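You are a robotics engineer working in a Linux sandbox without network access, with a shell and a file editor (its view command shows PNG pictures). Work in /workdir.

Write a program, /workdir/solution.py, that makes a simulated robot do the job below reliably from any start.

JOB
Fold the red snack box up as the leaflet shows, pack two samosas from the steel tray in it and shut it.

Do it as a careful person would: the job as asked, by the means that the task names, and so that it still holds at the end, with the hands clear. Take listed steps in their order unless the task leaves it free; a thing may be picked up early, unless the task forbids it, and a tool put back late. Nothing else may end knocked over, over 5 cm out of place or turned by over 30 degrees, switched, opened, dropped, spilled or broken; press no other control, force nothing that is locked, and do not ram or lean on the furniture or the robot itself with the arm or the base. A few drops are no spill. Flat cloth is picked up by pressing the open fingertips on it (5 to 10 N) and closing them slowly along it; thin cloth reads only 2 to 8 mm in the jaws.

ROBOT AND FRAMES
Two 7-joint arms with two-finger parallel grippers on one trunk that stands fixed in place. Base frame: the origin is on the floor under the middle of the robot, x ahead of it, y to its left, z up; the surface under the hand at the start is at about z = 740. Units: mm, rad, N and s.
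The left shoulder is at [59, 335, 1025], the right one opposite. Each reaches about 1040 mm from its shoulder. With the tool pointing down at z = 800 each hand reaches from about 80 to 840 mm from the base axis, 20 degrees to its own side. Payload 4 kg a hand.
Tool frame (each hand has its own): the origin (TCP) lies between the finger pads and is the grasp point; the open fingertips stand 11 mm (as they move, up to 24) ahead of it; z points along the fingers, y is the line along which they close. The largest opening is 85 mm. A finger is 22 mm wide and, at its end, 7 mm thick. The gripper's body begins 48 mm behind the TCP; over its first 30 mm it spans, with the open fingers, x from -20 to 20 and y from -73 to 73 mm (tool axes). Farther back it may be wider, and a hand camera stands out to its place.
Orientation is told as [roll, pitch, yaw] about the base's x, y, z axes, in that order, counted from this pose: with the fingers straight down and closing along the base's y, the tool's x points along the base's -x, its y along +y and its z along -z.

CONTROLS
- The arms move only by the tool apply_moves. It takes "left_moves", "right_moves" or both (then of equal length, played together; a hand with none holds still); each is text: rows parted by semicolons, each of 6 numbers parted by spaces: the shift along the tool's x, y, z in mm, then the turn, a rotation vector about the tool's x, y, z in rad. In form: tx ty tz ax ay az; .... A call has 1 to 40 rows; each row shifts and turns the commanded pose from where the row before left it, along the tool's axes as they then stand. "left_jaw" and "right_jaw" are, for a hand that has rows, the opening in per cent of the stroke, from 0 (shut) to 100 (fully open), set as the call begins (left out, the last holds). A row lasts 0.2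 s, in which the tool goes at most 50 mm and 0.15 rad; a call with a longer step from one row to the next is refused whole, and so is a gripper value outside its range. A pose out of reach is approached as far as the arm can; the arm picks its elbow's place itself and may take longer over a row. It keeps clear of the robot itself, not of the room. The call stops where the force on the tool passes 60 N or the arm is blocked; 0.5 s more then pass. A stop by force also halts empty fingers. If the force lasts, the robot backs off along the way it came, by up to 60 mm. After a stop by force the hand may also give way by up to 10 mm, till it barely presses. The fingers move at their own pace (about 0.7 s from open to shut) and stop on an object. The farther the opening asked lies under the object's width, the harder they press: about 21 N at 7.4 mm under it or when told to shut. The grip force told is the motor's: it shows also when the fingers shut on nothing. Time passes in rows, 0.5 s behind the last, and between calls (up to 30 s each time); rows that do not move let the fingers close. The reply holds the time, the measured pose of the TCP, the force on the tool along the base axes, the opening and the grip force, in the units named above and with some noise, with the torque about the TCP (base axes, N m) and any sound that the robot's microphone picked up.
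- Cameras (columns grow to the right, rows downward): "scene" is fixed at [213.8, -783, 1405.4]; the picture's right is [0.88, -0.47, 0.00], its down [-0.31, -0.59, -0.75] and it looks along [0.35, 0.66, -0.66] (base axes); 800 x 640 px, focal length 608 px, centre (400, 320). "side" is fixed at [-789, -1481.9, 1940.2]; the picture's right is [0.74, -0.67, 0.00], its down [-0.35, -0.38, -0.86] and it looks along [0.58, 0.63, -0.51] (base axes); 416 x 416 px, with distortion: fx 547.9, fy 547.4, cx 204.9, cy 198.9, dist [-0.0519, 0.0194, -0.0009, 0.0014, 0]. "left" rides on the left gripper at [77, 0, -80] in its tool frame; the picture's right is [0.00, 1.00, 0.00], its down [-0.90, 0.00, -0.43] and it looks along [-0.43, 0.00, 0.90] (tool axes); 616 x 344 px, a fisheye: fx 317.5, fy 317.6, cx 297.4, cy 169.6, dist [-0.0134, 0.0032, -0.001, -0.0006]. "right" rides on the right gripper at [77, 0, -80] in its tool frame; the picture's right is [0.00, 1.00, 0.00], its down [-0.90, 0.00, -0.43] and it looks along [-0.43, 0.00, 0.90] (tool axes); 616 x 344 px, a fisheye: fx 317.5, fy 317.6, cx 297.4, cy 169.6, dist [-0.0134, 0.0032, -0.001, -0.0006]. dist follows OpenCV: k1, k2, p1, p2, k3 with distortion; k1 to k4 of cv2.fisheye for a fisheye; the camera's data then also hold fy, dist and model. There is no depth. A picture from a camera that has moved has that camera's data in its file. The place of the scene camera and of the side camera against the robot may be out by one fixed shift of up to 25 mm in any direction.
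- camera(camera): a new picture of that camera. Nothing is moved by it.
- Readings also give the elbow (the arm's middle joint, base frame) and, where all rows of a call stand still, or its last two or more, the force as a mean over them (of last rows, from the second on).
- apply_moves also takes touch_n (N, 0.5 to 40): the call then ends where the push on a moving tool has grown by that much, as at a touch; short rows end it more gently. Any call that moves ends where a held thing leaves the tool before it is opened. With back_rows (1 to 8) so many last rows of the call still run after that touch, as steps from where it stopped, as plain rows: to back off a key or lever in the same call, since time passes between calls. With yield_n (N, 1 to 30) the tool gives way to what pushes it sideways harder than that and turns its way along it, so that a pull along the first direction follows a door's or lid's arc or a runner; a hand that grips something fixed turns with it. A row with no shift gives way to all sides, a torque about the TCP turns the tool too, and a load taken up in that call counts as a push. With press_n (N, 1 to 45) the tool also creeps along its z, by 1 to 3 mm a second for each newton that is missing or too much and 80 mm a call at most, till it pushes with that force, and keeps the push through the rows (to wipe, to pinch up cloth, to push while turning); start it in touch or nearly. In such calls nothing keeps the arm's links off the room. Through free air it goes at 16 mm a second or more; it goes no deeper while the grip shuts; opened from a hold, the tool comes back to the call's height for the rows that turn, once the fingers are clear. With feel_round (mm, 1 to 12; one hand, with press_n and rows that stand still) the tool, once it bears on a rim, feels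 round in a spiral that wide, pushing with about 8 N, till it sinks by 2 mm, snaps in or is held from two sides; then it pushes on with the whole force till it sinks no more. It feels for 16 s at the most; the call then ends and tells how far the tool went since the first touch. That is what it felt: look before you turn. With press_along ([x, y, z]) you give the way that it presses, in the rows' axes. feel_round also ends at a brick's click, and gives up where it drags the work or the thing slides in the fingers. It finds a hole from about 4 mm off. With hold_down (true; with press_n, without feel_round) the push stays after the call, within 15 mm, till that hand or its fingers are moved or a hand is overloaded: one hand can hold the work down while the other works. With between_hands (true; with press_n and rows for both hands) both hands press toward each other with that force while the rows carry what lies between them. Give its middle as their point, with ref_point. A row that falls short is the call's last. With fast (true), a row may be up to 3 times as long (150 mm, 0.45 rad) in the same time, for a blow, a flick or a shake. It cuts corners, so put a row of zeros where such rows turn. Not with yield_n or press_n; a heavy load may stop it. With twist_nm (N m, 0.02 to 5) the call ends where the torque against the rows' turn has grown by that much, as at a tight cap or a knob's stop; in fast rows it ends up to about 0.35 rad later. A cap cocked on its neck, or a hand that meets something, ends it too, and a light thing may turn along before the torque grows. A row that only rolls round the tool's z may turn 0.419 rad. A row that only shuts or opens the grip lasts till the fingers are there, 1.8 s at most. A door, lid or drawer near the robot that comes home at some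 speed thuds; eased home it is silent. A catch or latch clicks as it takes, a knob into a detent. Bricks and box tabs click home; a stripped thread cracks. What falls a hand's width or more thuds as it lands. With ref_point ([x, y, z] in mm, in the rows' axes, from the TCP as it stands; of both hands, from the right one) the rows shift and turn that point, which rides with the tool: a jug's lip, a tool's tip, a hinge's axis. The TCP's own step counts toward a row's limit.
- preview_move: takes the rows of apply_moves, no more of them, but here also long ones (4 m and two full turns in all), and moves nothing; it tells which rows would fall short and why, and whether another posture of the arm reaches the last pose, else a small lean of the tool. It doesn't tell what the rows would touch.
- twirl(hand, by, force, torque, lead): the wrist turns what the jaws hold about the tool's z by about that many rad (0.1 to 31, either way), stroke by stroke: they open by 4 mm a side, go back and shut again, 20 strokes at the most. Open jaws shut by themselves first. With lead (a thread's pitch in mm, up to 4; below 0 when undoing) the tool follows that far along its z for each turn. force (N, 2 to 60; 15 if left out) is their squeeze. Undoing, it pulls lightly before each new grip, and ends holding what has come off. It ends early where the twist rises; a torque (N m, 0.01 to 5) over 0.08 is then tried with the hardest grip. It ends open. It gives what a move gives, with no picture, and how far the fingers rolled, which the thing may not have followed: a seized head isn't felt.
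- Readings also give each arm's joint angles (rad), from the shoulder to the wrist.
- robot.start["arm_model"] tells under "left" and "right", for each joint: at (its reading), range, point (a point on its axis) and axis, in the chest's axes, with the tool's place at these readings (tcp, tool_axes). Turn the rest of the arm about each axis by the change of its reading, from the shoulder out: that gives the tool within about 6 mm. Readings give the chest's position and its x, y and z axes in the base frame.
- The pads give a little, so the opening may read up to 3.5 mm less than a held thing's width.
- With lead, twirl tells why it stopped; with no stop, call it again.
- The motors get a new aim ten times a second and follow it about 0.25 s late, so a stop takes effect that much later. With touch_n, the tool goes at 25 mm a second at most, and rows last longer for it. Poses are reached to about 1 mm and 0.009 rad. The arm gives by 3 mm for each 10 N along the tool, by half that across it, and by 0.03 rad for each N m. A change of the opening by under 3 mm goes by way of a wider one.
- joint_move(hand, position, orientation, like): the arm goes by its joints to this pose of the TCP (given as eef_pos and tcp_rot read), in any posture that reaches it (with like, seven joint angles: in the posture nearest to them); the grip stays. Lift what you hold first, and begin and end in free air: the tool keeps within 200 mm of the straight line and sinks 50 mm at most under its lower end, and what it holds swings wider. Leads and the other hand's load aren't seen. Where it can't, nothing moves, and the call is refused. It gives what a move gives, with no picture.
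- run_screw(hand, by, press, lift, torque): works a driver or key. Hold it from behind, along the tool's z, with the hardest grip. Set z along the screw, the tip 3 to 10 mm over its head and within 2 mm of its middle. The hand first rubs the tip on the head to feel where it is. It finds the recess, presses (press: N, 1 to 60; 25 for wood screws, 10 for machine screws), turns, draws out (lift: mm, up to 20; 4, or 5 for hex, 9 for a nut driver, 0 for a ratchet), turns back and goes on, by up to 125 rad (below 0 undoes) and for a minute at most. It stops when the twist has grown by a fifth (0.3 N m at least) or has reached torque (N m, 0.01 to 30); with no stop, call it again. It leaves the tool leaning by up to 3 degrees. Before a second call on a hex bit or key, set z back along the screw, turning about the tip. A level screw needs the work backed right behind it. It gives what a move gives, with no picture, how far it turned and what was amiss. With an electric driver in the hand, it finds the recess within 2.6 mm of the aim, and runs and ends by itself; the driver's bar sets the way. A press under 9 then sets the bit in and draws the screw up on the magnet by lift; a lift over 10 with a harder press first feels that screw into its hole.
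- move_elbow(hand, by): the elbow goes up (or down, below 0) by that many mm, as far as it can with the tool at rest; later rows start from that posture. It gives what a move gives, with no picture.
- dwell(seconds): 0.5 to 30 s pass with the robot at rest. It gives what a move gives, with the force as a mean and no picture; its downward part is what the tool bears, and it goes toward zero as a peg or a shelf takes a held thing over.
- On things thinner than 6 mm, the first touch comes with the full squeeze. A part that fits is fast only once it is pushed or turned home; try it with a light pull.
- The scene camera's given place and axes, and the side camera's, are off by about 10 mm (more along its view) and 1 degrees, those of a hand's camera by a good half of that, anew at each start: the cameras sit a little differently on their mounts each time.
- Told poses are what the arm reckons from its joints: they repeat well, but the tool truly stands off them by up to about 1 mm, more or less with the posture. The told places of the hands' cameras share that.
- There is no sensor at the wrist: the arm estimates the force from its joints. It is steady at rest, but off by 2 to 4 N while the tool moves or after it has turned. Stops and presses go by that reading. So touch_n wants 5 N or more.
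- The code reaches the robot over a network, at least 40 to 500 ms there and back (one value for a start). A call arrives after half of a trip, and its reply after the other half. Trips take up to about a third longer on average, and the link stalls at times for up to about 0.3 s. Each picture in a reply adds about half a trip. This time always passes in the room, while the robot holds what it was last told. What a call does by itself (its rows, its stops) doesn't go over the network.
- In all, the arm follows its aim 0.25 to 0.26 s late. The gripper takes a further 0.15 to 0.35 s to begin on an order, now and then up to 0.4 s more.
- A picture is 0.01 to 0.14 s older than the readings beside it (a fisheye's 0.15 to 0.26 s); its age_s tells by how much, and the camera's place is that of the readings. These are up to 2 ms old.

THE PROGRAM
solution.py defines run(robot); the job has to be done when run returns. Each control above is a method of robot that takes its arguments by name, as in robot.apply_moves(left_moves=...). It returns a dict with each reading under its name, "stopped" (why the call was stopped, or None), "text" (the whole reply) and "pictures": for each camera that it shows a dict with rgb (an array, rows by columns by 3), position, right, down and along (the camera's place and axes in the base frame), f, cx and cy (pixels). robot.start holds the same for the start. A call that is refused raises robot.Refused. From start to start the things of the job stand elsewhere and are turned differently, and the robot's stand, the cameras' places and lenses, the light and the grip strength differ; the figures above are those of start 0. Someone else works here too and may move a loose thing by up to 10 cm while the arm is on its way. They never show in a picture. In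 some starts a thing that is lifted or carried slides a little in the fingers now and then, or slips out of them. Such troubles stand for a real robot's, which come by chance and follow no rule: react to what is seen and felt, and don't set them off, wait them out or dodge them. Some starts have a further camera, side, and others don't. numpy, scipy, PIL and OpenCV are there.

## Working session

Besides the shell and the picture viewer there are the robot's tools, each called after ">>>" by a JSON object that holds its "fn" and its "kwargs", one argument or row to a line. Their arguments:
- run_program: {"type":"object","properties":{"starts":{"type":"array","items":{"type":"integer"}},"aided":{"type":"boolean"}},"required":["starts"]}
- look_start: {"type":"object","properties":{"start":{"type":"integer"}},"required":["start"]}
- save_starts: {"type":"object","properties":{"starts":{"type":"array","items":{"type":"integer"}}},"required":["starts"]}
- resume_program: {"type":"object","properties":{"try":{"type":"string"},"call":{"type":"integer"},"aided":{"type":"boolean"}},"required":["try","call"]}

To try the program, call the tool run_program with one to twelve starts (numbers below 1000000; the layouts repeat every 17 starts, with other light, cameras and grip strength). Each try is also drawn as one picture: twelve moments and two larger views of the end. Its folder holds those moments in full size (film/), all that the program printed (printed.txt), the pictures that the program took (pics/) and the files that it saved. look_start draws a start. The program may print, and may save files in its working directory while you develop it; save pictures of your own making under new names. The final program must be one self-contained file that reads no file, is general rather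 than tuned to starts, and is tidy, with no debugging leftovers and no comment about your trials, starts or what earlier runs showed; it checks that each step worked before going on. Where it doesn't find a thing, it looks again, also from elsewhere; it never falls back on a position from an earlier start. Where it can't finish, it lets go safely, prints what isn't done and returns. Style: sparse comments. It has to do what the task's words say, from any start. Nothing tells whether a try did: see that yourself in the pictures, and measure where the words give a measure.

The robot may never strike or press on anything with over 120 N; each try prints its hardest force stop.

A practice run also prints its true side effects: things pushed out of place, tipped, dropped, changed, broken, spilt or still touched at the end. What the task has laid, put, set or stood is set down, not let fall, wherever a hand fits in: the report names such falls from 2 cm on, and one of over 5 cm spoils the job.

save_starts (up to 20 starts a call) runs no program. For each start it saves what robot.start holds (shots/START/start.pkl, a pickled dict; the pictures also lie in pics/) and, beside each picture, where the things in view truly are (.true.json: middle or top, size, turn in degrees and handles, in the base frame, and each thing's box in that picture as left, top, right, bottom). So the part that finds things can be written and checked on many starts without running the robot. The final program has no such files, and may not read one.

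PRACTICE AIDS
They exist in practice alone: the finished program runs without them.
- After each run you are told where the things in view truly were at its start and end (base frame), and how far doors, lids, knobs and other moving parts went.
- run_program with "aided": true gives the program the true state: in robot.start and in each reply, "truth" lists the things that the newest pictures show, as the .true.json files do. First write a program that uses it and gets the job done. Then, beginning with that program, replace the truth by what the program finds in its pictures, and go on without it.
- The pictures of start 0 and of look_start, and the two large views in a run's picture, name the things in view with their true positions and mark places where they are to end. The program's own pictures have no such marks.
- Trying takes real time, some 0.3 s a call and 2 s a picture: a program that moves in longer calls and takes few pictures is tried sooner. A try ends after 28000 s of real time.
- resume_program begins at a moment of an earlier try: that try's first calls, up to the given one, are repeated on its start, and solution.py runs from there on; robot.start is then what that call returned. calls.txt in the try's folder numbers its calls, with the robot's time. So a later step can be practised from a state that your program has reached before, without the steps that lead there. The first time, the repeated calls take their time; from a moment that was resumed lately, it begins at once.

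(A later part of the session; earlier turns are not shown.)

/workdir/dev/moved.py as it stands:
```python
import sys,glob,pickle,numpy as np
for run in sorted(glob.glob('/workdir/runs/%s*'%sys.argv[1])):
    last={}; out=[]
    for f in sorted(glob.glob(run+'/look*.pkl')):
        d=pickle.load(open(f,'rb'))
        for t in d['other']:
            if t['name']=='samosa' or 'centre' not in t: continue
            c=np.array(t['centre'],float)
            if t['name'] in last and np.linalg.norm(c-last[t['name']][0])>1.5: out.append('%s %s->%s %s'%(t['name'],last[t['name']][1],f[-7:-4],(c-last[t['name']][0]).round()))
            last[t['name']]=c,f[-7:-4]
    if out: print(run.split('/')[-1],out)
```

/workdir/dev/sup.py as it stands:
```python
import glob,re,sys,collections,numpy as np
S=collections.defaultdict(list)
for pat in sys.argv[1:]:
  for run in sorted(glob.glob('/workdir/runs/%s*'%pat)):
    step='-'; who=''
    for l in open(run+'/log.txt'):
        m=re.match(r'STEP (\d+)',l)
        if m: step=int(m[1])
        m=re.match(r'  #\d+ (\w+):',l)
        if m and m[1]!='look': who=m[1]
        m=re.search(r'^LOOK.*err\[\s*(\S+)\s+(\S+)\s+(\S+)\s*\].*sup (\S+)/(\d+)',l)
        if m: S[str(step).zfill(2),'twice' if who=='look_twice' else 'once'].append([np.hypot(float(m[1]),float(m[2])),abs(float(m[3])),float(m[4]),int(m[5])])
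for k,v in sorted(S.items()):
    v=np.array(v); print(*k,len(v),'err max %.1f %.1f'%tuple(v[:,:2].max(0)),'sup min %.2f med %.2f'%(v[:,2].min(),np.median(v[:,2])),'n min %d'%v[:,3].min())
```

>>> {"fn": "run_program", "kwargs": {
  "starts": [443,461,479,497,516,534,553,571,590,608],
  "aided": true
}}

```text
start 443: the program ran to its end; ended at 926 s after 457 calls; force stops 0; side effects: none; picture: runs/069_start443/film.png
truly, at the start (base frame, mm): red snack box middle [423.0, -137.0, 741.0], turned -145.0 degrees; samosa middle [388.0, 223.0, 753.0], turned -77.0 degrees; red snack box inside top [424.0, -139.0, 743.0], turned -145.0 degrees; samosa middle [471.0, 224.0, 753.0], turned 83.0 degrees; red snack box back wall middle [489.0, -233.0, 741.0], turned to -0.0 degrees (shut 90.0, open 0.0); red snack box lid middle [552.0, -324.0, 741.0], turned to 0.0 degrees (shut 90.0, open 0.0); steel tray middle [430.0, 222.0, 745.0], turned -89.0 degrees; red snack box right back ear middle [390.0, -301.0, 741.0], turned to 0.0 degrees (shut 90.0, open 0.0); red snack box left back ear middle [589.0, -164.0, 741.0], turned to 0.0 degrees (shut 90.0, open 0.0); red snack box right lid wing middle [463.0, -390.0, 741.0], turned to 0.0 degrees (shut 90.0, open 0.0); red snack box left lid wing middle [646.0, -264.0, 741.0], turned to 0.0 degrees (shut 90.0, open 0.0); red snack box right side middle [324.0, -206.0, 741.0], turned to 0.0 degrees (shut 90.0, open 0.0); red snack box left side middle [523.0, -69.0, 741.0], turned to 0.0 degrees (shut 90.0, open 0.0); red snack box left front ear middle [456.0, 28.0, 741.0], turned to -0.0 degrees (shut 90.0, open 0.0); red snack box lid flap middle [613.0, -412.0, 741.0], turned to 0.0 degrees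 (shut 90.0, open 0.0); red baby t-shirt middle [723.0, 317.0, 760.0], its own corners (two of the hem, then the upper outer ends) [[679.0, 338.0, 741.0], [711.0, 334.0, 742.0], [661.0, 347.0, 743.0], [754.0, 263.0, 741.0]], the middle of its top edge [731.0, 386.0, 742.0], 28% lying open
truly, at the end (base frame, mm): red snack box middle [439.0, -142.0, 741.0], turned -179.0 degrees; samosa middle [472.0, -136.0, 752.0], turned 60.0 degrees; red snack box inside top [439.0, -143.0, 743.0], turned -179.0 degrees; samosa middle [410.0, -136.0, 752.0], turned -60.0 degrees; red snack box wall top middle [437.0, -53.0, 791.0], turned to 90.0 degrees (shut 90.0, open 0.0); red snack box right front ear middle [370.0, -55.0, 766.0], turned to 89.6 degrees (shut 90.0, open 0.0); red snack box front wall middle [437.0, -50.0, 766.0], turned to 89.4 degrees (shut 90.0, open 0.0); red snack box lid flap middle [437.0, -61.0, 768.0], turned to 86.3 degrees (shut 90.0, open 0.0); red snack box inner wall middle [437.0, -57.0, 766.0], turned to 89.2 degrees (shut 90.0, open 0.0); red snack box lid middle [439.0, -149.0, 789.0], turned to 93.4 degrees (shut 90.0, open 0.0); red snack box right back ear middle [372.0, -232.0, 766.0], turned to 89.5 degrees (shut 90.0, open 0.0); red snack box back wall middle [440.0, -234.0, 766.0], turned to 87.5 degrees (shut 90.0, open 0.0); red snack box left front ear middle [504.0, -52.0, 766.0], turned to 89.6 degrees (shut 90.0, open 0.0); red snack box right lid wing middle [347.0, -148.0, 770.0], turned to 92.3 degrees (shut 90.0, open 0.0); red snack box right side middle [342.0, -144.0, 766.0], turned to 90.8 degrees (shut 90.0, open 0.0); red snack box left back ear middle [509.0, -229.0, 766.0], turned to 89.4 degrees (shut 90.0, open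 0.0)
truly, parts that move: red snack box back wall turns from 90 (shut) to 0 (open) degrees: -0 at the start, -2.2 to 90.6 on the way, 87.5 at the end; red snack box lid turns from 90 (shut) to 0 (open) degrees: 0 at the start, -1 to 93.4 on the way, 93.4 at the end; red snack box right back ear turns from 90 (shut) to 0 (open) degrees: 0 at the start, -13 to 160.4 on the way, 89.5 at the end; red snack box left back ear turns from 90 (shut) to 0 (open) degrees: 0 at the start, -8.3 to 153 on the way, 89.4 at the end; red snack box right lid wing turns from 90 (shut) to 0 (open) degrees: 0 at the start, 0 to 167.9 on the way, 92.3 at the end; red snack box left lid wing turns from 90 (shut) to 0 (open) degrees: 0 at the start, 0 to 164.7 on the way, 94.8 at the end; red snack box right side turns from 90 (shut) to 0 (open) degrees: 0 at the start, 0 to 140.8 on the way, 90.8 at the end; red snack box left side turns from 90 (shut) to 0 (open) degrees: 0 at the start, 0 to 138.6 on the way, 89.9 at the end
retry roll the front wall (3,)
The box is folded, holds two samosas and is shut.

start 461: the program ran to its end; ended at 1058 s after 463 calls; force stops 0; side effects: none; picture: runs/069_start461/film.png
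truly, at the start (base frame, mm): red snack box middle [411.0, -70.0, 741.0], turned -162.0 degrees; samosa middle [412.0, 260.0, 753.0], turned -96.0 degrees; red snack box inside top [412.0, -72.0, 743.0], turned -162.0 degrees; samosa middle [495.0, 263.0, 753.0], turned 104.0 degrees; red snack box left back ear middle [562.0, -142.0, 741.0], turned to 0.0 degrees (shut 90.0, open 0.0); red snack box left side middle [526.0, -32.0, 741.0], turned to 0.0 degrees (shut 90.0, open 0.0); leaflet middle [721.0, -30.0, 873.0], turned -76.0 degrees; red snack box back wall middle [448.0, -181.0, 741.0], turned to -0.0 degrees (shut 90.0, open 0.0); red snack box left lid wing middle [589.0, -254.0, 741.0], turned to 0.0 degrees (shut 90.0, open 0.0); red snack box lid middle [482.0, -286.0, 741.0], turned to 0.0 degrees (shut 90.0, open 0.0); red snack box left front ear middle [489.0, 79.0, 741.0], turned to -0.0 degrees (shut 90.0, open 0.0); steel tray middle [452.0, 263.0, 745.0], turned 92.0 degrees; red baby t-shirt middle [673.0, 417.0, 760.0], its own corners (two of the hem, then the upper outer ends) [[629.0, 438.0, 741.0], [661.0, 434.0, 742.0], [611.0, 447.0, 743.0], [704.0, 363.0, 741.0]], the middle of its top edge [681.0, 486.0, 742.0], 28% lying open; red snack box front wall middle [374.0, 40.0, 741.0], turned to -0.0 degrees (shut 90.0, open 0.0); red snack box right back ear middle [333.0, -218.0, 741.0], turned to 0.0 degrees (shut 90.0, open 0.0); red snack box right side middle [296.0, -108.0, 741.0], turned to 0.0 degrees (shut 90.0, open 0.0)
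truly, at the end (base frame, mm): red snack box middle [427.0, -69.0, 741.0], turned -174.0 degrees; samosa middle [473.0, -83.0, 752.0], turned -115.0 degrees; red snack box inside top [427.0, -71.0, 743.0], turned -174.0 degrees; samosa middle [383.0, -90.0, 752.0], turned 125.0 degrees; red snack box wall top middle [418.0, 19.0, 791.0], turned to 89.3 degrees (shut 90.0, open 0.0); red snack box right front ear middle [351.0, 12.0, 766.0], turned to 89.6 degrees (shut 90.0, open 0.0); red snack box front wall middle [418.0, 22.0, 766.0], turned to 89.4 degrees (shut 90.0, open 0.0); red snack box inner wall middle [418.0, 15.0, 766.0], turned to 89.8 degrees (shut 90.0, open 0.0); red snack box lid flap middle [419.0, 11.0, 768.0], turned to 86.3 degrees (shut 90.0, open 0.0); red snack box lid middle [428.0, -76.0, 789.0], turned to 93.4 degrees (shut 90.0, open 0.0); red snack box right back ear middle [367.0, -164.0, 766.0], turned to 89.4 degrees (shut 90.0, open 0.0); red snack box back wall middle [436.0, -161.0, 766.0], turned to 87.5 degrees (shut 90.0, open 0.0); red snack box left front ear middle [485.0, 25.0, 766.0], turned to 89.6 degrees (shut 90.0, open 0.0); red snack box right lid wing middle [339.0, -82.0, 770.0], turned to 100.8 degrees (shut 90.0, open 0.0); red snack box right side middle [331.0, -79.0, 766.0], turned to 89.4 degrees (shut 90.0, open 0.0); red snack box left back ear middle [505.0, -150.0, 766.0], turned to 89.5 degrees (shut 90.0, open 0.0)
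truly, parts that move: red snack box left back ear turns from 90 (shut) to 0 (open) degrees: 0 at the start, -9 to 154.6 on the way, 89.5 at the end; red snack box left side turns from 90 (shut) to 0 (open) degrees: 0 at the start, 0 to 138.9 on the way, 89.4 at the end; red snack box back wall turns from 90 (shut) to 0 (open) degrees: -0 at the start, -2.2 to 90.5 on the way, 87.5 at the end; red snack box left lid wing turns from 90 (shut) to 0 (open) degrees: 0 at the start, 0 to 161.8 on the way, 91.4 at the end; red snack box lid turns from 90 (shut) to 0 (open) degrees: 0 at the start, -1.1 to 93.4 on the way, 93.4 at the end; red snack box left front ear turns from 90 (shut) to 0 (open) degrees: -0 at the start, -9 to 136.8 on the way, 89.6 at the end; red snack box front wall turns from 90 (shut) to 0 (open) degrees: -0 at the start, -0.1 to 91.3 on the way, 89.4 at the end; red snack box right back ear turns from 90 (shut) to 0 (open) degrees: 0 at the start, -13.1 to 162.7 on the way, 89.4 at the end
retry roll the front wall (3,)
The box is folded, holds two samosas and is shut.

start 479: the program ran to its end; ended at 970 s after 457 calls; force stops 0; side effects: none; picture: runs/069_start479/film.png
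truly, at the start (base frame, mm): red snack box middle [495.0, -103.0, 741.0], turned 168.0 degrees; samosa middle [527.0, 290.0, 753.0], turned 133.0 degrees; red snack box inside top [494.0, -105.0, 743.0], turned 168.0 degrees; samosa middle [474.0, 226.0, 753.0], turned -27.0 degrees; steel tray middle [502.0, 258.0, 745.0], turned -39.0 degrees; red snack box back wall middle [471.0, -217.0, 741.0], turned to -0.0 degrees (shut 90.0, open 0.0); red snack box right back ear middle [353.0, -192.0, 741.0], turned to 0.0 degrees (shut 90.0, open 0.0); red snack box inner wall middle [530.0, 65.0, 741.0], turned to -0.0 degrees (shut 90.0, open 0.0); red snack box right side middle [376.0, -78.0, 741.0], turned to 0.0 degrees (shut 90.0, open 0.0); red snack box wall top middle [524.0, 38.0, 741.0], turned to -0.0 degrees (shut 90.0, open 0.0); red snack box right front ear middle [400.0, 37.0, 741.0], turned to -0.0 degrees (shut 90.0, open 0.0); red snack box lid middle [448.0, -326.0, 741.0], turned to 0.0 degrees (shut 90.0, open 0.0); red snack box right lid wing middle [339.0, -306.0, 741.0], turned to 0.0 degrees (shut 90.0, open 0.0); red snack box front wall middle [518.0, 11.0, 741.0], turned to -0.0 degrees (shut 90.0, open 0.0); red snack box left back ear middle [589.0, -241.0, 741.0], turned to 0.0 degrees (shut 90.0, open 0.0); red snack box left side middle [613.0, -128.0, 741.0], turned to 0.0 degrees (shut 90.0, open 0.0)
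truly, at the end (base frame, mm): red snack box middle [506.0, -110.0, 741.0], turned 176.0 degrees; samosa middle [534.0, -127.0, 752.0], turned 115.0 degrees; red snack box inside top [506.0, -111.0, 743.0], turned 176.0 degrees; samosa middle [467.0, -110.0, 752.0], turned -5.0 degrees; red snack box wall top middle [512.0, -21.0, 791.0], turned to 87.8 degrees (shut 90.0, open 0.0); red snack box right front ear middle [444.0, -17.0, 766.0], turned to 89.6 degrees (shut 90.0, open 0.0); red snack box front wall middle [512.0, -18.0, 766.0], turned to 89.4 degrees (shut 90.0, open 0.0); red snack box lid flap middle [511.0, -30.0, 768.0], turned to 86.4 degrees (shut 90.0, open 0.0); red snack box inner wall middle [511.0, -25.0, 767.0], turned to 91.4 degrees (shut 90.0, open 0.0); red snack box lid middle [505.0, -117.0, 789.0], turned to 93.3 degrees (shut 90.0, open 0.0); red snack box back wall middle [499.0, -202.0, 766.0], turned to 87.5 degrees (shut 90.0, open 0.0); red snack box right back ear middle [431.0, -193.0, 766.0], turned to 89.5 degrees (shut 90.0, open 0.0); red snack box left front ear middle [579.0, -26.0, 766.0], turned to 89.6 degrees (shut 90.0, open 0.0); red snack box right lid wing middle [414.0, -108.0, 770.0], turned to 90.5 degrees (shut 90.0, open 0.0); red snack box right side middle [409.0, -103.0, 766.0], turned to 89.4 degrees (shut 90.0, open 0.0); red snack box left back ear middle [569.0, -203.0, 766.0], turned to 89.4 degrees (shut 90.0, open 0.0)
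truly, parts that move: red snack box back wall turns from 90 (shut) to 0 (open) degrees: -0 at the start, -2.1 to 90.5 on the way, 87.5 at the end; red snack box right back ear turns from 90 (shut) to 0 (open) degrees: 0 at the start, -13 to 155.3 on the way, 89.5 at the end; red snack box inner wall turns from 90 (shut) to 0 (open) degrees: -0 at the start, -0.1 to 120.9 on the way, 91.4 at the end; red snack box right side turns from 90 (shut) to 0 (open) degrees: 0 at the start, 0 to 140.8 on the way, 89.4 at the end; red snack box wall top turns from 90 (shut) to 0 (open) degrees: -0 at the start, -0 to 91.1 on the way, 87.8 at the end; red snack box right front ear turns from 90 (shut) to 0 (open) degrees: -0 at the start, -13 to 136.8 on the way, 89.6 at the end; red snack box lid turns from 90 (shut) to 0 (open) degrees: 0 at the start, -1 to 93.3 on the way, 93.3 at the end; red snack box right lid wing turns from 90 (shut) to 0 (open) degrees: 0 at the start, -0.1 to 159.8 on the way, 90.5 at the end
The box is folded, holds two samosas and is shut.

start 497: the program ran to its end; ended at 901 s after 459 calls; force stops 0; side effects: none; picture: runs/069_start497/film.png
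truly, at the start (base frame, mm): red snack box middle [457.0, -39.0, 741.0], turned 167.0 degrees; samosa middle [464.0, 284.0, 753.0], turned -56.0 degrees; red snack box inside top [456.0, -41.0, 743.0], turned 167.0 degrees; samosa middle [527.0, 339.0, 753.0], turned 144.0 degrees; red snack box left back ear middle [550.0, -178.0, 741.0], turned to 0.0 degrees (shut 90.0, open 0.0); red snack box back wall middle [432.0, -153.0, 741.0], turned to -0.0 degrees (shut 90.0, open 0.0); red snack box left side middle [575.0, -65.0, 741.0], turned to 0.0 degrees (shut 90.0, open 0.0); red snack box left lid wing middle [515.0, -288.0, 741.0], turned to 0.0 degrees (shut 90.0, open 0.0); red snack box lid middle [407.0, -261.0, 741.0], turned to 0.0 degrees (shut 90.0, open 0.0); steel tray middle [494.0, 312.0, 745.0], turned 132.0 degrees; red snack box left front ear middle [600.0, 49.0, 741.0], turned to -0.0 degrees (shut 90.0, open 0.0); red snack box right back ear middle [314.0, -126.0, 741.0], turned to 0.0 degrees (shut 90.0, open 0.0); red snack box front wall middle [482.0, 74.0, 741.0], turned to -0.0 degrees (shut 90.0, open 0.0); red snack box right side middle [339.0, -13.0, 741.0], turned to 0.0 degrees (shut 90.0, open 0.0); leaflet middle [793.0, 0.0, 873.0], turned -87.0 degrees; red snack box right lid wing middle [298.0, -240.0, 741.0], turned to 0.0 degrees (shut 90.0, open 0.0)
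truly, at the end (base frame, mm): red snack box middle [464.0, -39.0, 741.0], turned 178.0 degrees; samosa middle [494.0, -57.0, 752.0], turned 119.0 degrees; red snack box inside top [464.0, -40.0, 743.0], turned 178.0 degrees; samosa middle [433.0, -35.0, 752.0], turned -61.0 degrees; red snack box wall top middle [467.0, 50.0, 791.0], turned to 84.8 degrees (shut 90.0, open 0.0); red snack box right front ear middle [399.0, 52.0, 766.0], turned to 89.6 degrees (shut 90.0, open 0.0); red snack box front wall middle [467.0, 53.0, 766.0], turned to 89.4 degrees (shut 90.0, open 0.0); red snack box inner wall middle [467.0, 46.0, 767.0], turned to 94.3 degrees (shut 90.0, open 0.0); red snack box lid flap middle [466.0, 41.0, 768.0], turned to 86.4 degrees (shut 90.0, open 0.0); red snack box lid middle [464.0, -46.0, 789.0], turned to 93.3 degrees (shut 90.0, open 0.0); red snack box back wall middle [461.0, -131.0, 766.0], turned to 87.5 degrees (shut 90.0, open 0.0); red snack box right back ear middle [392.0, -125.0, 766.0], turned to 89.6 degrees (shut 90.0, open 0.0); red snack box left front ear middle [534.0, 48.0, 766.0], turned to 89.6 degrees (shut 90.0, open 0.0); red snack box right lid wing middle [375.0, -40.0, 770.0], turned to 98.6 degrees (shut 90.0, open 0.0); red snack box right side middle [367.0, -36.0, 766.0], turned to 89.4 degrees (shut 90.0, open 0.0); red snack box left back ear middle [530.0, -129.0, 766.0], turned to 89.5 degrees (shut 90.0, open 0.0)
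truly, parts that move: red snack box left back ear turns from 90 (shut) to 0 (open) degrees: 0 at the start, -5.1 to 153.1 on the way, 89.5 at the end; red snack box back wall turns from 90 (shut) to 0 (open) degrees: -0 at the start, -2.1 to 90.5 on the way, 87.5 at the end; red snack box left side turns from 90 (shut) to 0 (open) degrees: 0 at the start, 0 to 137 on the way, 89.4 at the end; red snack box left lid wing turns from 90 (shut) to 0 (open) degrees: 0 at the start, 0 to 172 on the way, 100.5 at the end; red snack box lid turns from 90 (shut) to 0 (open) degrees: 0 at the start, -1 to 93.3 on the way, 93.3 at the end; red snack box left front ear turns from 90 (shut) to 0 (open) degrees: -0 at the start, -5.1 to 139.9 on the way, 89.6 at the end; red snack box right back ear turns from 90 (shut) to 0 (open) degrees: 0 at the start, -13.8 to 151.5 on the way, 89.6 at the end; red snack box front wall turns from 90 (shut) to 0 (open) degrees: -0 at the start, -0.1 to 91.9 on the way, 89.4 at the end
retry roll the front wall (3,)
The box is folded, holds two samosas and is shut.

start 516: the program ran to its end; ended at 1000 s after 442 calls; force stops 0; side effects: none; picture: runs/069_start516/film.png
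truly, at the start (base frame, mm): red snack box middle [481.0, -151.0, 741.0], turned 161.0 degrees; samosa middle [358.0, 136.0, 753.0], turned -32.0 degrees; red snack box inside top [480.0, -152.0, 743.0], turned 161.0 degrees; samosa middle [416.0, 195.0, 753.0], turned 128.0 degrees; red snack box back wall middle [443.0, -261.0, 741.0], turned to -0.0 degrees (shut 90.0, open 0.0); red snack box left side middle [596.0, -190.0, 741.0], turned to 0.0 degrees (shut 90.0, open 0.0); red snack box left back ear middle [558.0, -299.0, 741.0], turned to 0.0 degrees (shut 90.0, open 0.0); leaflet middle [757.0, -223.0, 873.0], turned -101.0 degrees; red snack box right side middle [366.0, -111.0, 741.0], turned to 0.0 degrees (shut 90.0, open 0.0); red snack box right back ear middle [329.0, -221.0, 741.0], turned to 0.0 degrees (shut 90.0, open 0.0); red snack box lid middle [407.0, -366.0, 741.0], turned to 0.0 degrees (shut 90.0, open 0.0); red snack box front wall middle [519.0, -41.0, 741.0], turned to -0.0 degrees (shut 90.0, open 0.0); steel tray middle [388.0, 165.0, 745.0], turned -44.0 degrees; red snack box left lid wing middle [511.0, -405.0, 741.0], turned to 0.0 degrees (shut 90.0, open 0.0); red snack box left front ear middle [634.0, -79.0, 741.0], turned to -0.0 degrees (shut 90.0, open 0.0); red snack box wall top middle [528.0, -14.0, 741.0], turned to -0.0 degrees (shut 90.0, open 0.0)
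truly, at the end (base frame, mm): red snack box middle [475.0, -151.0, 741.0], turned 172.0 degrees; samosa middle [504.0, -171.0, 752.0], turned 110.0 degrees; red snack box inside top [475.0, -153.0, 743.0], turned 172.0 degrees; samosa middle [438.0, -150.0, 752.0], turned -9.0 degrees; red snack box wall top middle [488.0, -64.0, 791.0], turned to 89.3 degrees (shut 90.0, open 0.0); red snack box front wall middle [489.0, -60.0, 766.0], turned to 89.4 degrees (shut 90.0, open 0.0); red snack box inner wall middle [488.0, -67.0, 766.0], turned to 90.0 degrees (shut 90.0, open 0.0); red snack box lid flap middle [487.0, -72.0, 767.0], turned to 86.0 degrees (shut 90.0, open 0.0); red snack box back wall middle [462.0, -243.0, 766.0], turned to 87.5 degrees (shut 90.0, open 0.0); red snack box right back ear middle [394.0, -229.0, 766.0], turned to 89.4 degrees (shut 90.0, open 0.0); red snack box lid middle [474.0, -158.0, 789.0], turned to 93.5 degrees (shut 90.0, open 0.0); red snack box left front ear middle [555.0, -74.0, 766.0], turned to 89.6 degrees (shut 90.0, open 0.0); red snack box right lid wing middle [384.0, -142.0, 770.0], turned to 91.8 degrees (shut 90.0, open 0.0); red snack box right side middle [380.0, -137.0, 766.0], turned to 89.4 degrees (shut 90.0, open 0.0); red snack box left back ear middle [531.0, -249.0, 766.0], turned to 89.4 degrees (shut 90.0, open 0.0); red snack box left lid wing middle [565.0, -169.0, 770.0], turned to 93.9 degrees (shut 90.0, open 0.0)
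truly, parts that move: red snack box back wall turns from 90 (shut) to 0 (open) degrees: -0 at the start, -2.1 to 90.6 on the way, 87.5 at the end; red snack box left side turns from 90 (shut) to 0 (open) degrees: 0 at the start, 0 to 138.5 on the way, 89.4 at the end; red snack box left back ear turns from 90 (shut) to 0 (open) degrees: 0 at the start, -8.1 to 154 on the way, 89.4 at the end; red snack box right side turns from 90 (shut) to 0 (open) degrees: 0 at the start, 0 to 140.4 on the way, 89.4 at the end; red snack box right back ear turns from 90 (shut) to 0 (open) degrees: 0 at the start, -12.2 to 161.6 on the way, 89.4 at the end; red snack box lid turns from 90 (shut) to 0 (open) degrees: 0 at the start, -1 to 93.5 on the way, 93.5 at the end; red snack box front wall turns from 90 (shut) to 0 (open) degrees: -0 at the start, -0.1 to 91.8 on the way, 89.4 at the end; red snack box left lid wing turns from 90 (shut) to 0 (open) degrees: 0 at the start, 0 to 166 on the way, 93.9 at the end
The box is folded, holds two samosas and is shut.

start 534: the program ran to its end; ended at 980 s after 441 calls; force stops 0; side effects: none; picture: runs/069_start534/film.png
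truly, at the start (base frame, mm): red snack box middle [432.0, -73.0, 741.0], turned 152.0 degrees; samosa middle [405.0, 344.0, 753.0], turned -167.0 degrees; red snack box inside top [431.0, -75.0, 743.0], turned 152.0 degrees; samosa middle [435.0, 267.0, 753.0], turned 33.0 degrees; steel tray middle [421.0, 307.0, 745.0], turned 21.0 degrees; red snack box inner wall middle [511.0, 79.0, 741.0], turned to 0.0 degrees (shut 90.0, open 0.0); red snack box right front ear middle [379.0, 87.0, 741.0], turned to -0.0 degrees (shut 90.0, open 0.0); red snack box wall top middle [498.0, 54.0, 741.0], turned to -0.0 degrees (shut 90.0, open 0.0); red baby t-shirt middle [673.0, 367.0, 760.0], its own corners (two of the hem, then the upper outer ends) [[629.0, 388.0, 741.0], [661.0, 384.0, 742.0], [611.0, 397.0, 743.0], [704.0, 313.0, 741.0]], the middle of its top edge [681.0, 436.0, 742.0], 28% lying open; red snack box left side middle [539.0, -130.0, 741.0], turned to 0.0 degrees (shut 90.0, open 0.0); red snack box front wall middle [485.0, 30.0, 741.0], turned to -0.0 degrees (shut 90.0, open 0.0); red snack box back wall middle [378.0, -176.0, 741.0], turned to -0.0 degrees (shut 90.0, open 0.0); red snack box right side middle [324.0, -17.0, 741.0], turned to 0.0 degrees (shut 90.0, open 0.0); leaflet middle [718.0, -34.0, 873.0], turned -82.0 degrees; red snack box left front ear middle [593.0, -25.0, 741.0], turned to -0.0 degrees (shut 90.0, open 0.0); red snack box left back ear middle [485.0, -232.0, 741.0], turned to 0.0 degrees (shut 90.0, open 0.0)
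truly, at the end (base frame, mm): red snack box middle [432.0, -75.0, 741.0], turned 178.0 degrees; samosa middle [465.0, -70.0, 752.0], turned 57.0 degrees; red snack box inside top [432.0, -77.0, 743.0], turned 178.0 degrees; samosa middle [394.0, -79.0, 752.0], turned 178.0 degrees; red snack box wall top middle [435.0, 13.0, 791.0], turned to 88.3 degrees (shut 90.0, open 0.0); red snack box right front ear middle [368.0, 15.0, 766.0], turned to 89.6 degrees (shut 90.0, open 0.0); red snack box front wall middle [435.0, 17.0, 766.0], turned to 89.4 degrees (shut 90.0, open 0.0); red snack box inner wall middle [435.0, 9.0, 767.0], turned to 90.8 degrees (shut 90.0, open 0.0); red snack box lid flap middle [435.0, 5.0, 767.0], turned to 86.1 degrees (shut 90.0, open 0.0); red snack box back wall middle [430.0, -168.0, 766.0], turned to 87.5 degrees (shut 90.0, open 0.0); red snack box right back ear middle [361.0, -162.0, 766.0], turned to 89.5 degrees (shut 90.0, open 0.0); red snack box lid middle [432.0, -82.0, 789.0], turned to 93.6 degrees (shut 90.0, open 0.0); red snack box left front ear middle [503.0, 11.0, 766.0], turned to 89.6 degrees (shut 90.0, open 0.0); red snack box right lid wing middle [341.0, -77.0, 770.0], turned to 92.1 degrees (shut 90.0, open 0.0); red snack box right side middle [336.0, -72.0, 766.0], turned to 89.4 degrees (shut 90.0, open 0.0); red snack box left back ear middle [499.0, -166.0, 766.0], turned to 89.5 degrees (shut 90.0, open 0.0)
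truly, parts that move: red snack box inner wall turns from 90 (shut) to 0 (open) degrees: 0 at the start, 0 to 121.3 on the way, 90.8 at the end; red snack box right front ear turns from 90 (shut) to 0 (open) degrees: -0 at the start, -14.8 to 135.3 on the way, 89.6 at the end; red snack box wall top turns from 90 (shut) to 0 (open) degrees: -0 at the start, -0 to 91.5 on the way, 88.3 at the end; red snack box left side turns from 90 (shut) to 0 (open) degrees: 0 at the start, 0 to 138 on the way, 89.4 at the end; red snack box front wall turns from 90 (shut) to 0 (open) degrees: -0 at the start, -0.1 to 91.8 on the way, 89.4 at the end; red snack box back wall turns from 90 (shut) to 0 (open) degrees: -0 at the start, -2.2 to 90.6 on the way, 87.5 at the end; red snack box right side turns from 90 (shut) to 0 (open) degrees: 0 at the start, 0 to 141.6 on the way, 89.4 at the end; red snack box left front ear turns from 90 (shut) to 0 (open) degrees: -0 at the start, -7.2 to 137.4 on the way, 89.6 at the end
The box is folded, holds two samosas and is shut.

start 553: the program ran to its end; ended at 939 s after 459 calls; force stops 0; side effects: none; picture: runs/069_start553/film.png
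truly, at the start (base frame, mm): red snack box middle [591.0, -158.0, 741.0], turned -158.0 degrees; samosa middle [465.0, 135.0, 753.0], turned -68.0 degrees; red snack box inside top [592.0, -160.0, 743.0], turned -158.0 degrees; samosa middle [537.0, 176.0, 753.0], turned 132.0 degrees; steel tray middle [499.0, 156.0, 745.0], turned 120.0 degrees; red snack box right side middle [479.0, -203.0, 741.0], turned to 0.0 degrees (shut 90.0, open 0.0); red snack box right front ear middle [435.0, -94.0, 741.0], turned to -0.0 degrees (shut 90.0, open 0.0); red snack box right back ear middle [521.0, -310.0, 741.0], turned to 0.0 degrees (shut 90.0, open 0.0); red snack box inner wall middle [528.0, 1.0, 741.0], turned to 0.0 degrees (shut 90.0, open 0.0); red snack box wall top middle [538.0, -24.0, 741.0], turned to -0.0 degrees (shut 90.0, open 0.0); red snack box front wall middle [548.0, -50.0, 741.0], turned to -0.0 degrees (shut 90.0, open 0.0); red snack box back wall middle [634.0, -266.0, 741.0], turned to -0.0 degrees (shut 90.0, open 0.0); red snack box left front ear middle [661.0, -4.0, 741.0], turned to -0.0 degrees (shut 90.0, open 0.0); red snack box right lid wing middle [573.0, -413.0, 741.0], turned to 0.0 degrees (shut 90.0, open 0.0)
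truly, at the end (base frame, mm): red snack box middle [509.0, -176.0, 741.0], turned 177.0 degrees; samosa middle [539.0, -195.0, 752.0], turned 117.0 degrees; red snack box inside top [509.0, -177.0, 743.0], turned 177.0 degrees; samosa middle [479.0, -168.0, 752.0], turned -62.0 degrees; red snack box wall top middle [513.0, -87.0, 791.0], turned to 88.8 degrees (shut 90.0, open 0.0); red snack box right front ear middle [446.0, -84.0, 766.0], turned to 89.6 degrees (shut 90.0, open 0.0); red snack box front wall middle [514.0, -84.0, 766.0], turned to 89.4 degrees (shut 90.0, open 0.0); red snack box inner wall middle [513.0, -91.0, 767.0], turned to 90.4 degrees (shut 90.0, open 0.0); red snack box lid flap middle [513.0, -96.0, 766.0], turned to 85.9 degrees (shut 90.0, open 0.0); red snack box lid middle [508.0, -183.0, 789.0], turned to 93.7 degrees (shut 90.0, open 0.0); red snack box right back ear middle [435.0, -260.0, 766.0], turned to 89.4 degrees (shut 90.0, open 0.0); red snack box back wall middle [504.0, -268.0, 766.0], turned to 87.5 degrees (shut 90.0, open 0.0); red snack box left front ear middle [581.0, -91.0, 766.0], turned to 89.6 degrees (shut 90.0, open 0.0); red snack box right lid wing middle [419.0, -175.0, 769.0], turned to 95.7 degrees (shut 90.0, open 0.0); red snack box right side middle [412.0, -171.0, 766.0], turned to 89.4 degrees (shut 90.0, open 0.0); red snack box left back ear middle [573.0, -268.0, 766.0], turned to 89.5 degrees (shut 90.0, open 0.0)
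truly, parts that move: red snack box right side turns from 90 (shut) to 0 (open) degrees: 0 at the start, 0 to 141.2 on the way, 89.4 at the end; red snack box right front ear turns from 90 (shut) to 0 (open) degrees: -0 at the start, -13.9 to 136.2 on the way, 89.6 at the end; red snack box right back ear turns from 90 (shut) to 0 (open) degrees: 0 at the start, -13.9 to 153.7 on the way, 89.4 at the end; red snack box inner wall turns from 90 (shut) to 0 (open) degrees: 0 at the start, 0 to 121.4 on the way, 90.4 at the end; red snack box wall top turns from 90 (shut) to 0 (open) degrees: -0 at the start, -0 to 92.8 on the way, 88.8 at the end; red snack box front wall turns from 90 (shut) to 0 (open) degrees: -0 at the start, -0.1 to 91.6 on the way, 89.4 at the end; red snack box back wall turns from 90 (shut) to 0 (open) degrees: -0 at the start, -1.2 to 90.5 on the way, 87.5 at the end; red snack box left front ear turns from 90 (shut) to 0 (open) degrees: -0 at the start, -5.8 to 137.2 on the way, 89.6 at the end
retry roll the front wall (3,)
The box is folded, holds two samosas and is shut.

start 571: the program ran to its end; ended at 928 s after 451 calls; force stops 0; side effects: none; picture: runs/069_start571/film.png
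truly, at the start (base frame, mm): red snack box middle [538.0, -154.0, 741.0], turned 141.0 degrees; samosa middle [449.0, 198.0, 753.0], turned -63.0 degrees; red snack box inside top [537.0, -155.0, 743.0], turned 141.0 degrees; samosa middle [517.0, 246.0, 753.0], turned 137.0 degrees; steel tray middle [481.0, 223.0, 745.0], turned 125.0 degrees; red snack box back wall middle [465.0, -245.0, 741.0], turned to -0.0 degrees (shut 90.0, open 0.0); red snack box right side middle [443.0, -78.0, 741.0], turned to 0.0 degrees (shut 90.0, open 0.0); red snack box front wall middle [611.0, -63.0, 741.0], turned to -0.0 degrees (shut 90.0, open 0.0); red snack box left side middle [633.0, -230.0, 741.0], turned to 0.0 degrees (shut 90.0, open 0.0); red snack box right back ear middle [371.0, -169.0, 741.0], turned to 0.0 degrees (shut 90.0, open 0.0); red snack box wall top middle [628.0, -41.0, 741.0], turned to -0.0 degrees (shut 90.0, open 0.0); red snack box left back ear middle [560.0, -320.0, 741.0], turned to 0.0 degrees (shut 90.0, open 0.0); red snack box right front ear middle [517.0, 13.0, 741.0], turned to -0.0 degrees (shut 90.0, open 0.0); red snack box inner wall middle [645.0, -20.0, 741.0], turned to -0.0 degrees (shut 90.0, open 0.0); red snack box left front ear middle [706.0, -138.0, 741.0], turned to -0.0 degrees (shut 90.0, open 0.0); red baby t-shirt middle [773.0, 317.0, 760.0], its own corners (two of the hem, then the upper outer ends) [[729.0, 338.0, 741.0], [761.0, 335.0, 742.0], [711.0, 348.0, 743.0], [804.0, 263.0, 741.0]], the middle of its top edge [780.0, 386.0, 742.0], 28% lying open
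truly, at the end (base frame, mm): red snack box middle [467.0, -122.0, 741.0], turned 180.0 degrees; samosa middle [501.0, -141.0, 752.0], turned 121.0 degrees; red snack box inside top [467.0, -124.0, 743.0], turned 180.0 degrees; samosa middle [437.0, -117.0, 752.0], turned -62.0 degrees; red snack box wall top middle [468.0, -34.0, 791.0], turned to 87.1 degrees (shut 90.0, open 0.0); red snack box right front ear middle [400.0, -33.0, 766.0], turned to 89.6 degrees (shut 90.0, open 0.0); red snack box front wall middle [468.0, -30.0, 766.0], turned to 89.4 degrees (shut 90.0, open 0.0); red snack box inner wall middle [468.0, -37.0, 767.0], turned to 92.1 degrees (shut 90.0, open 0.0); red snack box lid flap middle [467.0, -42.0, 767.0], turned to 86.0 degrees (shut 90.0, open 0.0); red snack box lid middle [467.0, -129.0, 789.0], turned to 93.7 degrees (shut 90.0, open 0.0); red snack box right back ear middle [397.0, -210.0, 766.0], turned to 89.5 degrees (shut 90.0, open 0.0); red snack box back wall middle [467.0, -215.0, 766.0], turned to 87.5 degrees (shut 90.0, open 0.0); red snack box left front ear middle [535.0, -34.0, 766.0], turned to 89.6 degrees (shut 90.0, open 0.0); red snack box right lid wing middle [376.0, -126.0, 769.0], turned to 93.1 degrees (shut 90.0, open 0.0); red snack box right side middle [370.0, -122.0, 766.0], turned to 89.4 degrees (shut 90.0, open 0.0); red snack box left back ear middle [536.0, -211.0, 766.0], turned to 89.5 degrees (shut 90.0, open 0.0)
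truly, parts that move: red snack box back wall turns from 90 (shut) to 0 (open) degrees: -0 at the start, -2.2 to 90.5 on the way, 87.5 at the end; red snack box right side turns from 90 (shut) to 0 (open) degrees: 0 at the start, 0 to 140.5 on the way, 89.4 at the end; red snack box front wall turns from 90 (shut) to 0 (open) degrees: -0 at the start, -0.1 to 91.9 on the way, 89.4 at the end; red snack box left side turns from 90 (shut) to 0 (open) degrees: 0 at the start, -0.1 to 137.4 on the way, 89.4 at the end; red snack box right back ear turns from 90 (shut) to 0 (open) degrees: 0 at the start, -12.4 to 163.1 on the way, 89.5 at the end; red snack box wall top turns from 90 (shut) to 0 (open) degrees: -0 at the start, -0 to 91.3 on the way, 87.1 at the end; red snack box left back ear turns from 90 (shut) to 0 (open) degrees: 0 at the start, -5.9 to 155 on the way, 89.5 at the end; red snack box right front ear turns from 90 (shut) to 0 (open) degrees: -0 at the start, -12.4 to 133 on the way, 89.6 at the end
The box is folded, holds two samosas and is shut.

start 590: the program ran to its end; ended at 904 s after 426 calls; force stops 0; side effects: none; picture: runs/069_start590/film.png
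truly, at the start (base frame, mm): red snack box middle [404.0, -208.0, 741.0], turned 178.0 degrees; samosa middle [395.0, 133.0, 753.0], turned 48.0 degrees; red snack box inside top [404.0, -209.0, 743.0], turned 178.0 degrees; samosa middle [327.0, 180.0, 753.0], turned -112.0 degrees; red snack box back wall middle [401.0, -324.0, 741.0], turned to -0.0 degrees (shut 90.0, open 0.0); red snack box left back ear middle [522.0, -327.0, 741.0], turned to 0.0 degrees (shut 90.0, open 0.0); red snack box left side middle [525.0, -211.0, 741.0], turned to 0.0 degrees (shut 90.0, open 0.0); steel tray middle [361.0, 155.0, 745.0], turned -124.0 degrees; red snack box inner wall middle [409.0, -36.0, 741.0], turned to 0.0 degrees (shut 90.0, open 0.0); red snack box lid middle [398.0, -435.0, 741.0], turned to 0.0 degrees (shut 90.0, open 0.0); red snack box left lid wing middle [509.0, -441.0, 741.0], turned to 0.0 degrees (shut 90.0, open 0.0); leaflet middle [694.0, -152.0, 873.0], turned -90.0 degrees; red snack box wall top middle [408.0, -64.0, 741.0], turned to -0.0 degrees (shut 90.0, open 0.0); red snack box right back ear middle [280.0, -320.0, 741.0], turned to 0.0 degrees (shut 90.0, open 0.0); red snack box front wall middle [407.0, -91.0, 741.0], turned to -0.0 degrees (shut 90.0, open 0.0); red snack box right side middle [283.0, -204.0, 741.0], turned to 0.0 degrees (shut 90.0, open 0.0)
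truly, at the end (base frame, mm): red snack box middle [413.0, -217.0, 741.0], turned -178.0 degrees; samosa middle [444.0, -210.0, 752.0], turned 61.0 degrees; red snack box inside top [413.0, -219.0, 743.0], turned -178.0 degrees; red snack box wall top middle [411.0, -129.0, 791.0], turned to 89.6 degrees (shut 90.0, open 0.0); red snack box right front ear middle [343.0, -131.0, 766.0], turned to 89.6 degrees (shut 90.0, open 0.0); red snack box front wall middle [410.0, -126.0, 766.0], turned to 89.4 degrees (shut 90.0, open 0.0); red snack box lid flap middle [411.0, -137.0, 768.0], turned to 86.3 degrees (shut 90.0, open 0.0); red snack box inner wall middle [411.0, -133.0, 766.0], turned to 89.6 degrees (shut 90.0, open 0.0); red snack box lid middle [413.0, -224.0, 789.0], turned to 93.3 degrees (shut 90.0, open 0.0); red snack box back wall middle [416.0, -310.0, 766.0], turned to 87.5 degrees (shut 90.0, open 0.0); red snack box right back ear middle [347.0, -308.0, 766.0], turned to 89.4 degrees (shut 90.0, open 0.0); red snack box left front ear middle [478.0, -127.0, 766.0], turned to 89.6 degrees (shut 90.0, open 0.0); red snack box right lid wing middle [322.0, -224.0, 770.0], turned to 91.6 degrees (shut 90.0, open 0.0); red snack box right side middle [316.0, -220.0, 766.0], turned to 89.4 degrees (shut 90.0, open 0.0); red snack box left back ear middle [485.0, -304.0, 766.0], turned to 89.4 degrees (shut 90.0, open 0.0); red snack box left lid wing middle [502.0, -219.0, 770.0], turned to 100.5 degrees (shut 90.0, open 0.0)
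truly, parts that move: red snack box back wall turns from 90 (shut) to 0 (open) degrees: -0 at the start, -2.1 to 90.6 on the way, 87.5 at the end; red snack box left back ear turns from 90 (shut) to 0 (open) degrees: 0 at the start, -8.6 to 151.8 on the way, 89.4 at the end; red snack box left side turns from 90 (shut) to 0 (open) degrees: 0 at the start, 0 to 138.7 on the way, 89.4 at the end; red snack box inner wall turns from 90 (shut) to 0 (open) degrees: 0 at the start, 0 to 122 on the way, 89.6 at the end; red snack box lid turns from 90 (shut) to 0 (open) degrees: 0 at the start, -1 to 93.3 on the way, 93.3 at the end; red snack box left lid wing turns from 90 (shut) to 0 (open) degrees: 0 at the start, 0 to 172 on the way, 100.5 at the end; red snack box wall top turns from 90 (shut) to 0 (open) degrees: -0 at the start, -0 to 94.7 on the way, 89.6 at the end; red snack box right back ear turns from 90 (shut) to 0 (open) degrees: 0 at the start, -13.6 to 158.1 on the way, 89.4 at the end
The box is folded, holds two samosas and is shut.

start 608: the program ran to its end; ended at 859 s after 442 calls; force stops 0; side effects: none; picture: runs/069_start608/film.png
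truly, at the start (base frame, mm): red snack box middle [329.0, -44.0, 741.0], turned -178.0 degrees; samosa middle [449.0, 274.0, 753.0], turned 26.0 degrees; red snack box inside top [330.0, -45.0, 743.0], turned -178.0 degrees; samosa middle [429.0, 355.0, 753.0], turned -174.0 degrees; red snack box left side middle [451.0, -39.0, 741.0], turned to 0.0 degrees (shut 90.0, open 0.0); red snack box left back ear middle [455.0, -155.0, 741.0], turned to 0.0 degrees (shut 90.0, open 0.0); red snack box left front ear middle [446.0, 78.0, 741.0], turned to -0.0 degrees (shut 90.0, open 0.0); red snack box back wall middle [334.0, -160.0, 741.0], turned to -0.0 degrees (shut 90.0, open 0.0); leaflet middle [698.0, 59.0, 873.0], turned -94.0 degrees; red snack box front wall middle [325.0, 72.0, 741.0], turned to -0.0 degrees (shut 90.0, open 0.0); red snack box wall top middle [324.0, 100.0, 741.0], turned to -0.0 degrees (shut 90.0, open 0.0); red snack box inner wall middle [323.0, 128.0, 741.0], turned to 0.0 degrees (shut 90.0, open 0.0); steel tray middle [440.0, 316.0, 745.0], turned 14.0 degrees; red baby t-shirt middle [673.0, 417.0, 760.0], its own corners (two of the hem, then the upper outer ends) [[629.0, 438.0, 741.0], [661.0, 435.0, 742.0], [611.0, 448.0, 743.0], [704.0, 363.0, 741.0]], the middle of its top edge [680.0, 486.0, 742.0], 28% lying open; red snack box left lid wing middle [449.0, -270.0, 741.0], turned to 0.0 degrees (shut 90.0, open 0.0); red snack box right side middle [208.0, -48.0, 741.0], turned to 0.0 degrees (shut 90.0, open 0.0)
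truly, at the end (base frame, mm): red snack box middle [407.0, -35.0, 741.0], turned -174.0 degrees; samosa middle [437.0, -24.0, 752.0], turned 66.0 degrees; red snack box inside top [407.0, -37.0, 743.0], turned -174.0 degrees; samosa middle [369.0, -43.0, 752.0], turned -173.0 degrees; red snack box wall top middle [398.0, 53.0, 791.0], turned to 87.3 degrees (shut 90.0, open 0.0); red snack box right front ear middle [331.0, 45.0, 766.0], turned to 89.6 degrees (shut 90.0, open 0.0); red snack box front wall middle [397.0, 56.0, 766.0], turned to 89.4 degrees (shut 90.0, open 0.0); red snack box lid flap middle [399.0, 44.0, 768.0], turned to 86.5 degrees (shut 90.0, open 0.0); red snack box inner wall middle [398.0, 49.0, 767.0], turned to 91.9 degrees (shut 90.0, open 0.0); red snack box back wall middle [417.0, -128.0, 766.0], turned to 87.5 degrees (shut 90.0, open 0.0); red snack box lid middle [408.0, -42.0, 789.0], turned to 93.2 degrees (shut 90.0, open 0.0); red snack box right back ear middle [348.0, -131.0, 766.0], turned to 89.5 degrees (shut 90.0, open 0.0); red snack box left front ear middle [465.0, 60.0, 766.0], turned to 89.6 degrees (shut 90.0, open 0.0); red snack box right lid wing middle [320.0, -49.0, 771.0], turned to 100.6 degrees (shut 90.0, open 0.0); red snack box right side middle [311.0, -46.0, 766.0], turned to 89.4 degrees (shut 90.0, open 0.0); red snack box left back ear middle [485.0, -116.0, 766.0], turned to 89.5 degrees (shut 90.0, open 0.0)
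truly, parts that move: red snack box left side turns from 90 (shut) to 0 (open) degrees: 0 at the start, 0 to 137.3 on the way, 89.4 at the end; red snack box left back ear turns from 90 (shut) to 0 (open) degrees: 0 at the start, -5.7 to 153.7 on the way, 89.5 at the end; red snack box left front ear turns from 90 (shut) to 0 (open) degrees: -0 at the start, -5.7 to 137.4 on the way, 89.6 at the end; red snack box back wall turns from 90 (shut) to 0 (open) degrees: -0 at the start, -2.3 to 90.5 on the way, 87.5 at the end; red snack box front wall turns from 90 (shut) to 0 (open) degrees: -0 at the start, -0.1 to 92 on the way, 89.4 at the end; red snack box wall top turns from 90 (shut) to 0 (open) degrees: -0 at the start, -0 to 91.4 on the way, 87.3 at the end; red snack box inner wall turns from 90 (shut) to 0 (open) degrees: 0 at the start, 0 to 121.5 on the way, 91.9 at the end; red snack box left lid wing turns from 90 (shut) to 0 (open) degrees: 0 at the start, 0 to 169.3 on the way, 99 at the end
The box is folded, holds two samosas and is shut.
```

```bash
cd /workdir; for s in 443 461 497 553 479 516 534 571 590 608; do echo == $s $(dev/st.sh 069_start$s 6 110 | grep -E 'fold_front:(82[5-9]|83[0-9])' | grep -v 'l\[ *-\?[0-9]\. 1[67][0-9]\. 12' | sed 's/.*fold_front:[0-9]* l\[ *[-0-9.]* /[/; s/ o0//; s/ Sf=[0-9]*//; s/  */ /g' | head -6 | tr '\n' ';'); done; python3 dev/sup.py 069 | tail -9; python3 dev/moved.py 069; grep -c RETREAT runs/069*/log.txt | tr '\n' ' '; sed -n 72,98p src/e_steps.py
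```

```text
== 443 [60. 86.] F[-1. -1. -1.] F=9 T=17 I=2 ;[59. 33.] F[-1. -2. -2.] ;[59. 33.] F[-1. -2. -2.] ;[60. 86.] F[-1. -0. 2.] F=92 T=33 I=10 ;[54. 41.] F[-1. -3. 9.] F=91 T=27 I=90 ;[57. 35.] F[ 1. -2. 3.] T=33 I=96 ;
== 461 [60. 86.] F[-0. -1. -2.] F=9 T=17 I=3 ;[59. 32.] F[-1. -3. -0.] ;[59. 33.] F[-2. -3. -0.] ;[60. 86.] F[-1. 1. -0.] F=91 T=34 I=11 ;[56. 41.] F[-4. -1. 12.] T=25 I=92 ;[57. 35.] F[-2. -0. 3.] T=33 I=96 ;
== 497 [61. 85.] F[-0. 0. 1.] F=12 I=2 T=16 ;[59. 32.] F[-1. -0. 2.] ;[59. 33.] F[-1. -0. 1.] ;[61. 86.] F[1. 2. 2.] F=92 I=12 T=32 ;[53. 48.] F[-4. -1. 28.] I=81 T=23 ;[57. 35.] F[ 2. -1. 6.] F=90 I=88 T=40 ;
== 553 [60. 86.] F[-1. 1. -0.] I=2 T=17 F=9 ;[59. 33.] F[-1. 1. -0.] ;[59. 33.] F[-2. 0. -0.] ;[60. 86.] F[0. 2. 0.] I=11 T=34 F=92 ;[53. 49.] F[-5. -1. 22.] I=75 T=27 ;[58. 35.] F[-2. 1. 3.] I=85 T=46 F=89 ;
== 479 [60. 86.] F[1. 1. 1.] I=9 T=35 F=91 ;[56. 36.] F[-1. -1. 6.] I=72 T=53 F=88 ;[57. 35.] F[-1. -1. 5.] I=74 T=54 ;
== 516 [62. 87.] F[-3. 1. -1.] F=92 T=34 I=8 ;[52. 50.] F[-6. -4. 21.] T=27 I=73 ;[57. 37.] F[-2. -0. 2.] F=89 T=43 I=84 ;
== 534 [61. 86.] F[ 1. 1. -1.] I=11 T=30 F=92 ;[53. 48.] F[-5. -2. 23.] I=82 T=23 ;[57. 36.] F[-2. -1. 3.] I=89 T=40 F=89 ;
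== 571 [60. 87.] F[-1. 2. 2.] F=92 T=30 I=12 ;[52. 51.] F[-4. -0. 29.] T=25 I=74 ;[57. 37.] F[-0. -0. 5.] F=90 T=41 I=88 ;
== 590 [60. 87.] F[-2. -0. 0.] I=11 T=32 F=91 ;[55. 41.] F[-1. -3. 8.] I=88 T=31 ;[57. 36.] F[ 0. -3. 3.] I=93 T=36 ;
== 608 [61. 86.] F[-2. 4. 1.] F=92 T=33 I=9 ;[53. 48.] F[-6. -2. 27.] T=28 I=75 ;[58. 35.] F[-4. -0. 3.] F=88 T=48 I=83 ;
10 twice 20 err max 2.5 0.6 sup min 0.77 med 0.90 n min 139
11 twice 10 err max 2.9 0.6 sup min 0.78 med 0.86 n min 289
12 twice 10 err max 2.5 0.7 sup min 0.83 med 0.89 n min 290
13 once 10 err max 1.6 0.7 sup min 0.75 med 0.92 n min 177
13 twice 10 err max 1.4 0.4 sup min 0.89 med 0.92 n min 704
14 once 50 err max 2.5 0.6 sup min 0.84 med 0.95 n min 133
14 twice 10 err max 1.3 0.4 sup min 0.88 med 0.93 n min 581
15 once 20 err max 2.3 0.8 sup min 0.61 med 0.82 n min 202
15 twice 10 err max 2.6 0.2 sup min 0.65 med 0.79 n min 350
069_start443 ['leaflet 035->043 [2. 1. 0.]']
runs/069_start443/log.txt:0 runs/069_start461/log.txt:0 runs/069_start479/log.txt:0 runs/069_start497/log.txt:0 runs/069_start516/log.txt:0 runs/069_start534/log.txt:0 runs/069_start553/log.txt:0 runs/069_start571/log.txt:0 runs/069_start590/log.txt:0 runs/069_start608/log.txt:0 

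def fold_front(rig, extra):
    """Rubs the front edge up, raises the front wall and rolls its two strips over the ears."""
    def at(point, lean, slant=0):
        return rig.at((0, *point), attitude(180, slant, lean), (0, 7, 24.2))

    rig.hold(RIGHT, (0, -50), -30, 35)
    rig.travel(LEFT, at((203, 100), -3), jaw=0)
    rig.confirm()
    slant = rig.easiest(LEFT, (0, -10, -20, -30), lambda k: [at((200, 12), 25, k), at((54, 50), 0, k)])
    rig.move(LEFT, at((203, 8), -3))
    if inner_point(rig.box['front'], rig.box['top'], rig.box['inner'], 48)[1] < 14:
        rig.move(LEFT, at((203, -1.5), -3), at((187 - extra, -1.5), -3), step=5)
        rig.move(LEFT, *[at((v - extra, h), -3) for v, h in ((187, 8), (184, 18), (177, 31), (167, 44))], step=5)
        rig.wait(3)
    rig.move(LEFT, at((203, 30), 0), at((200, 12), 25, slant), at((185, 12), 25, slant), step=10)
    path = [inner_point(a, 21, 9, 48) - overlap * unit(65) for a, overlap in ((10, 15), (20, 13), (30, 10))]
    path += [inner_point(a, 22, 9, 42) for a in range(45, 101, 11)]
    rig.move(LEFT, *[at(point, 25, slant) for point in path], step=5)
    # The top strip now wedges on the ears, so that the inner crease takes the rest of the fold.
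    rig.move(LEFT, *[at(inner_point(91, 35, inner, 43), max(0, 30 - inner / 2), slant)
                     for inner in range(25, 91, 13)], step=2)
    rig.wait(5)
    rig.move(LEFT, *[at(point, 0, slant) for point in ((48, 60), (62, 92), (100, 115), (160, 125))], step=15)
    rig.home(LEFT)
```

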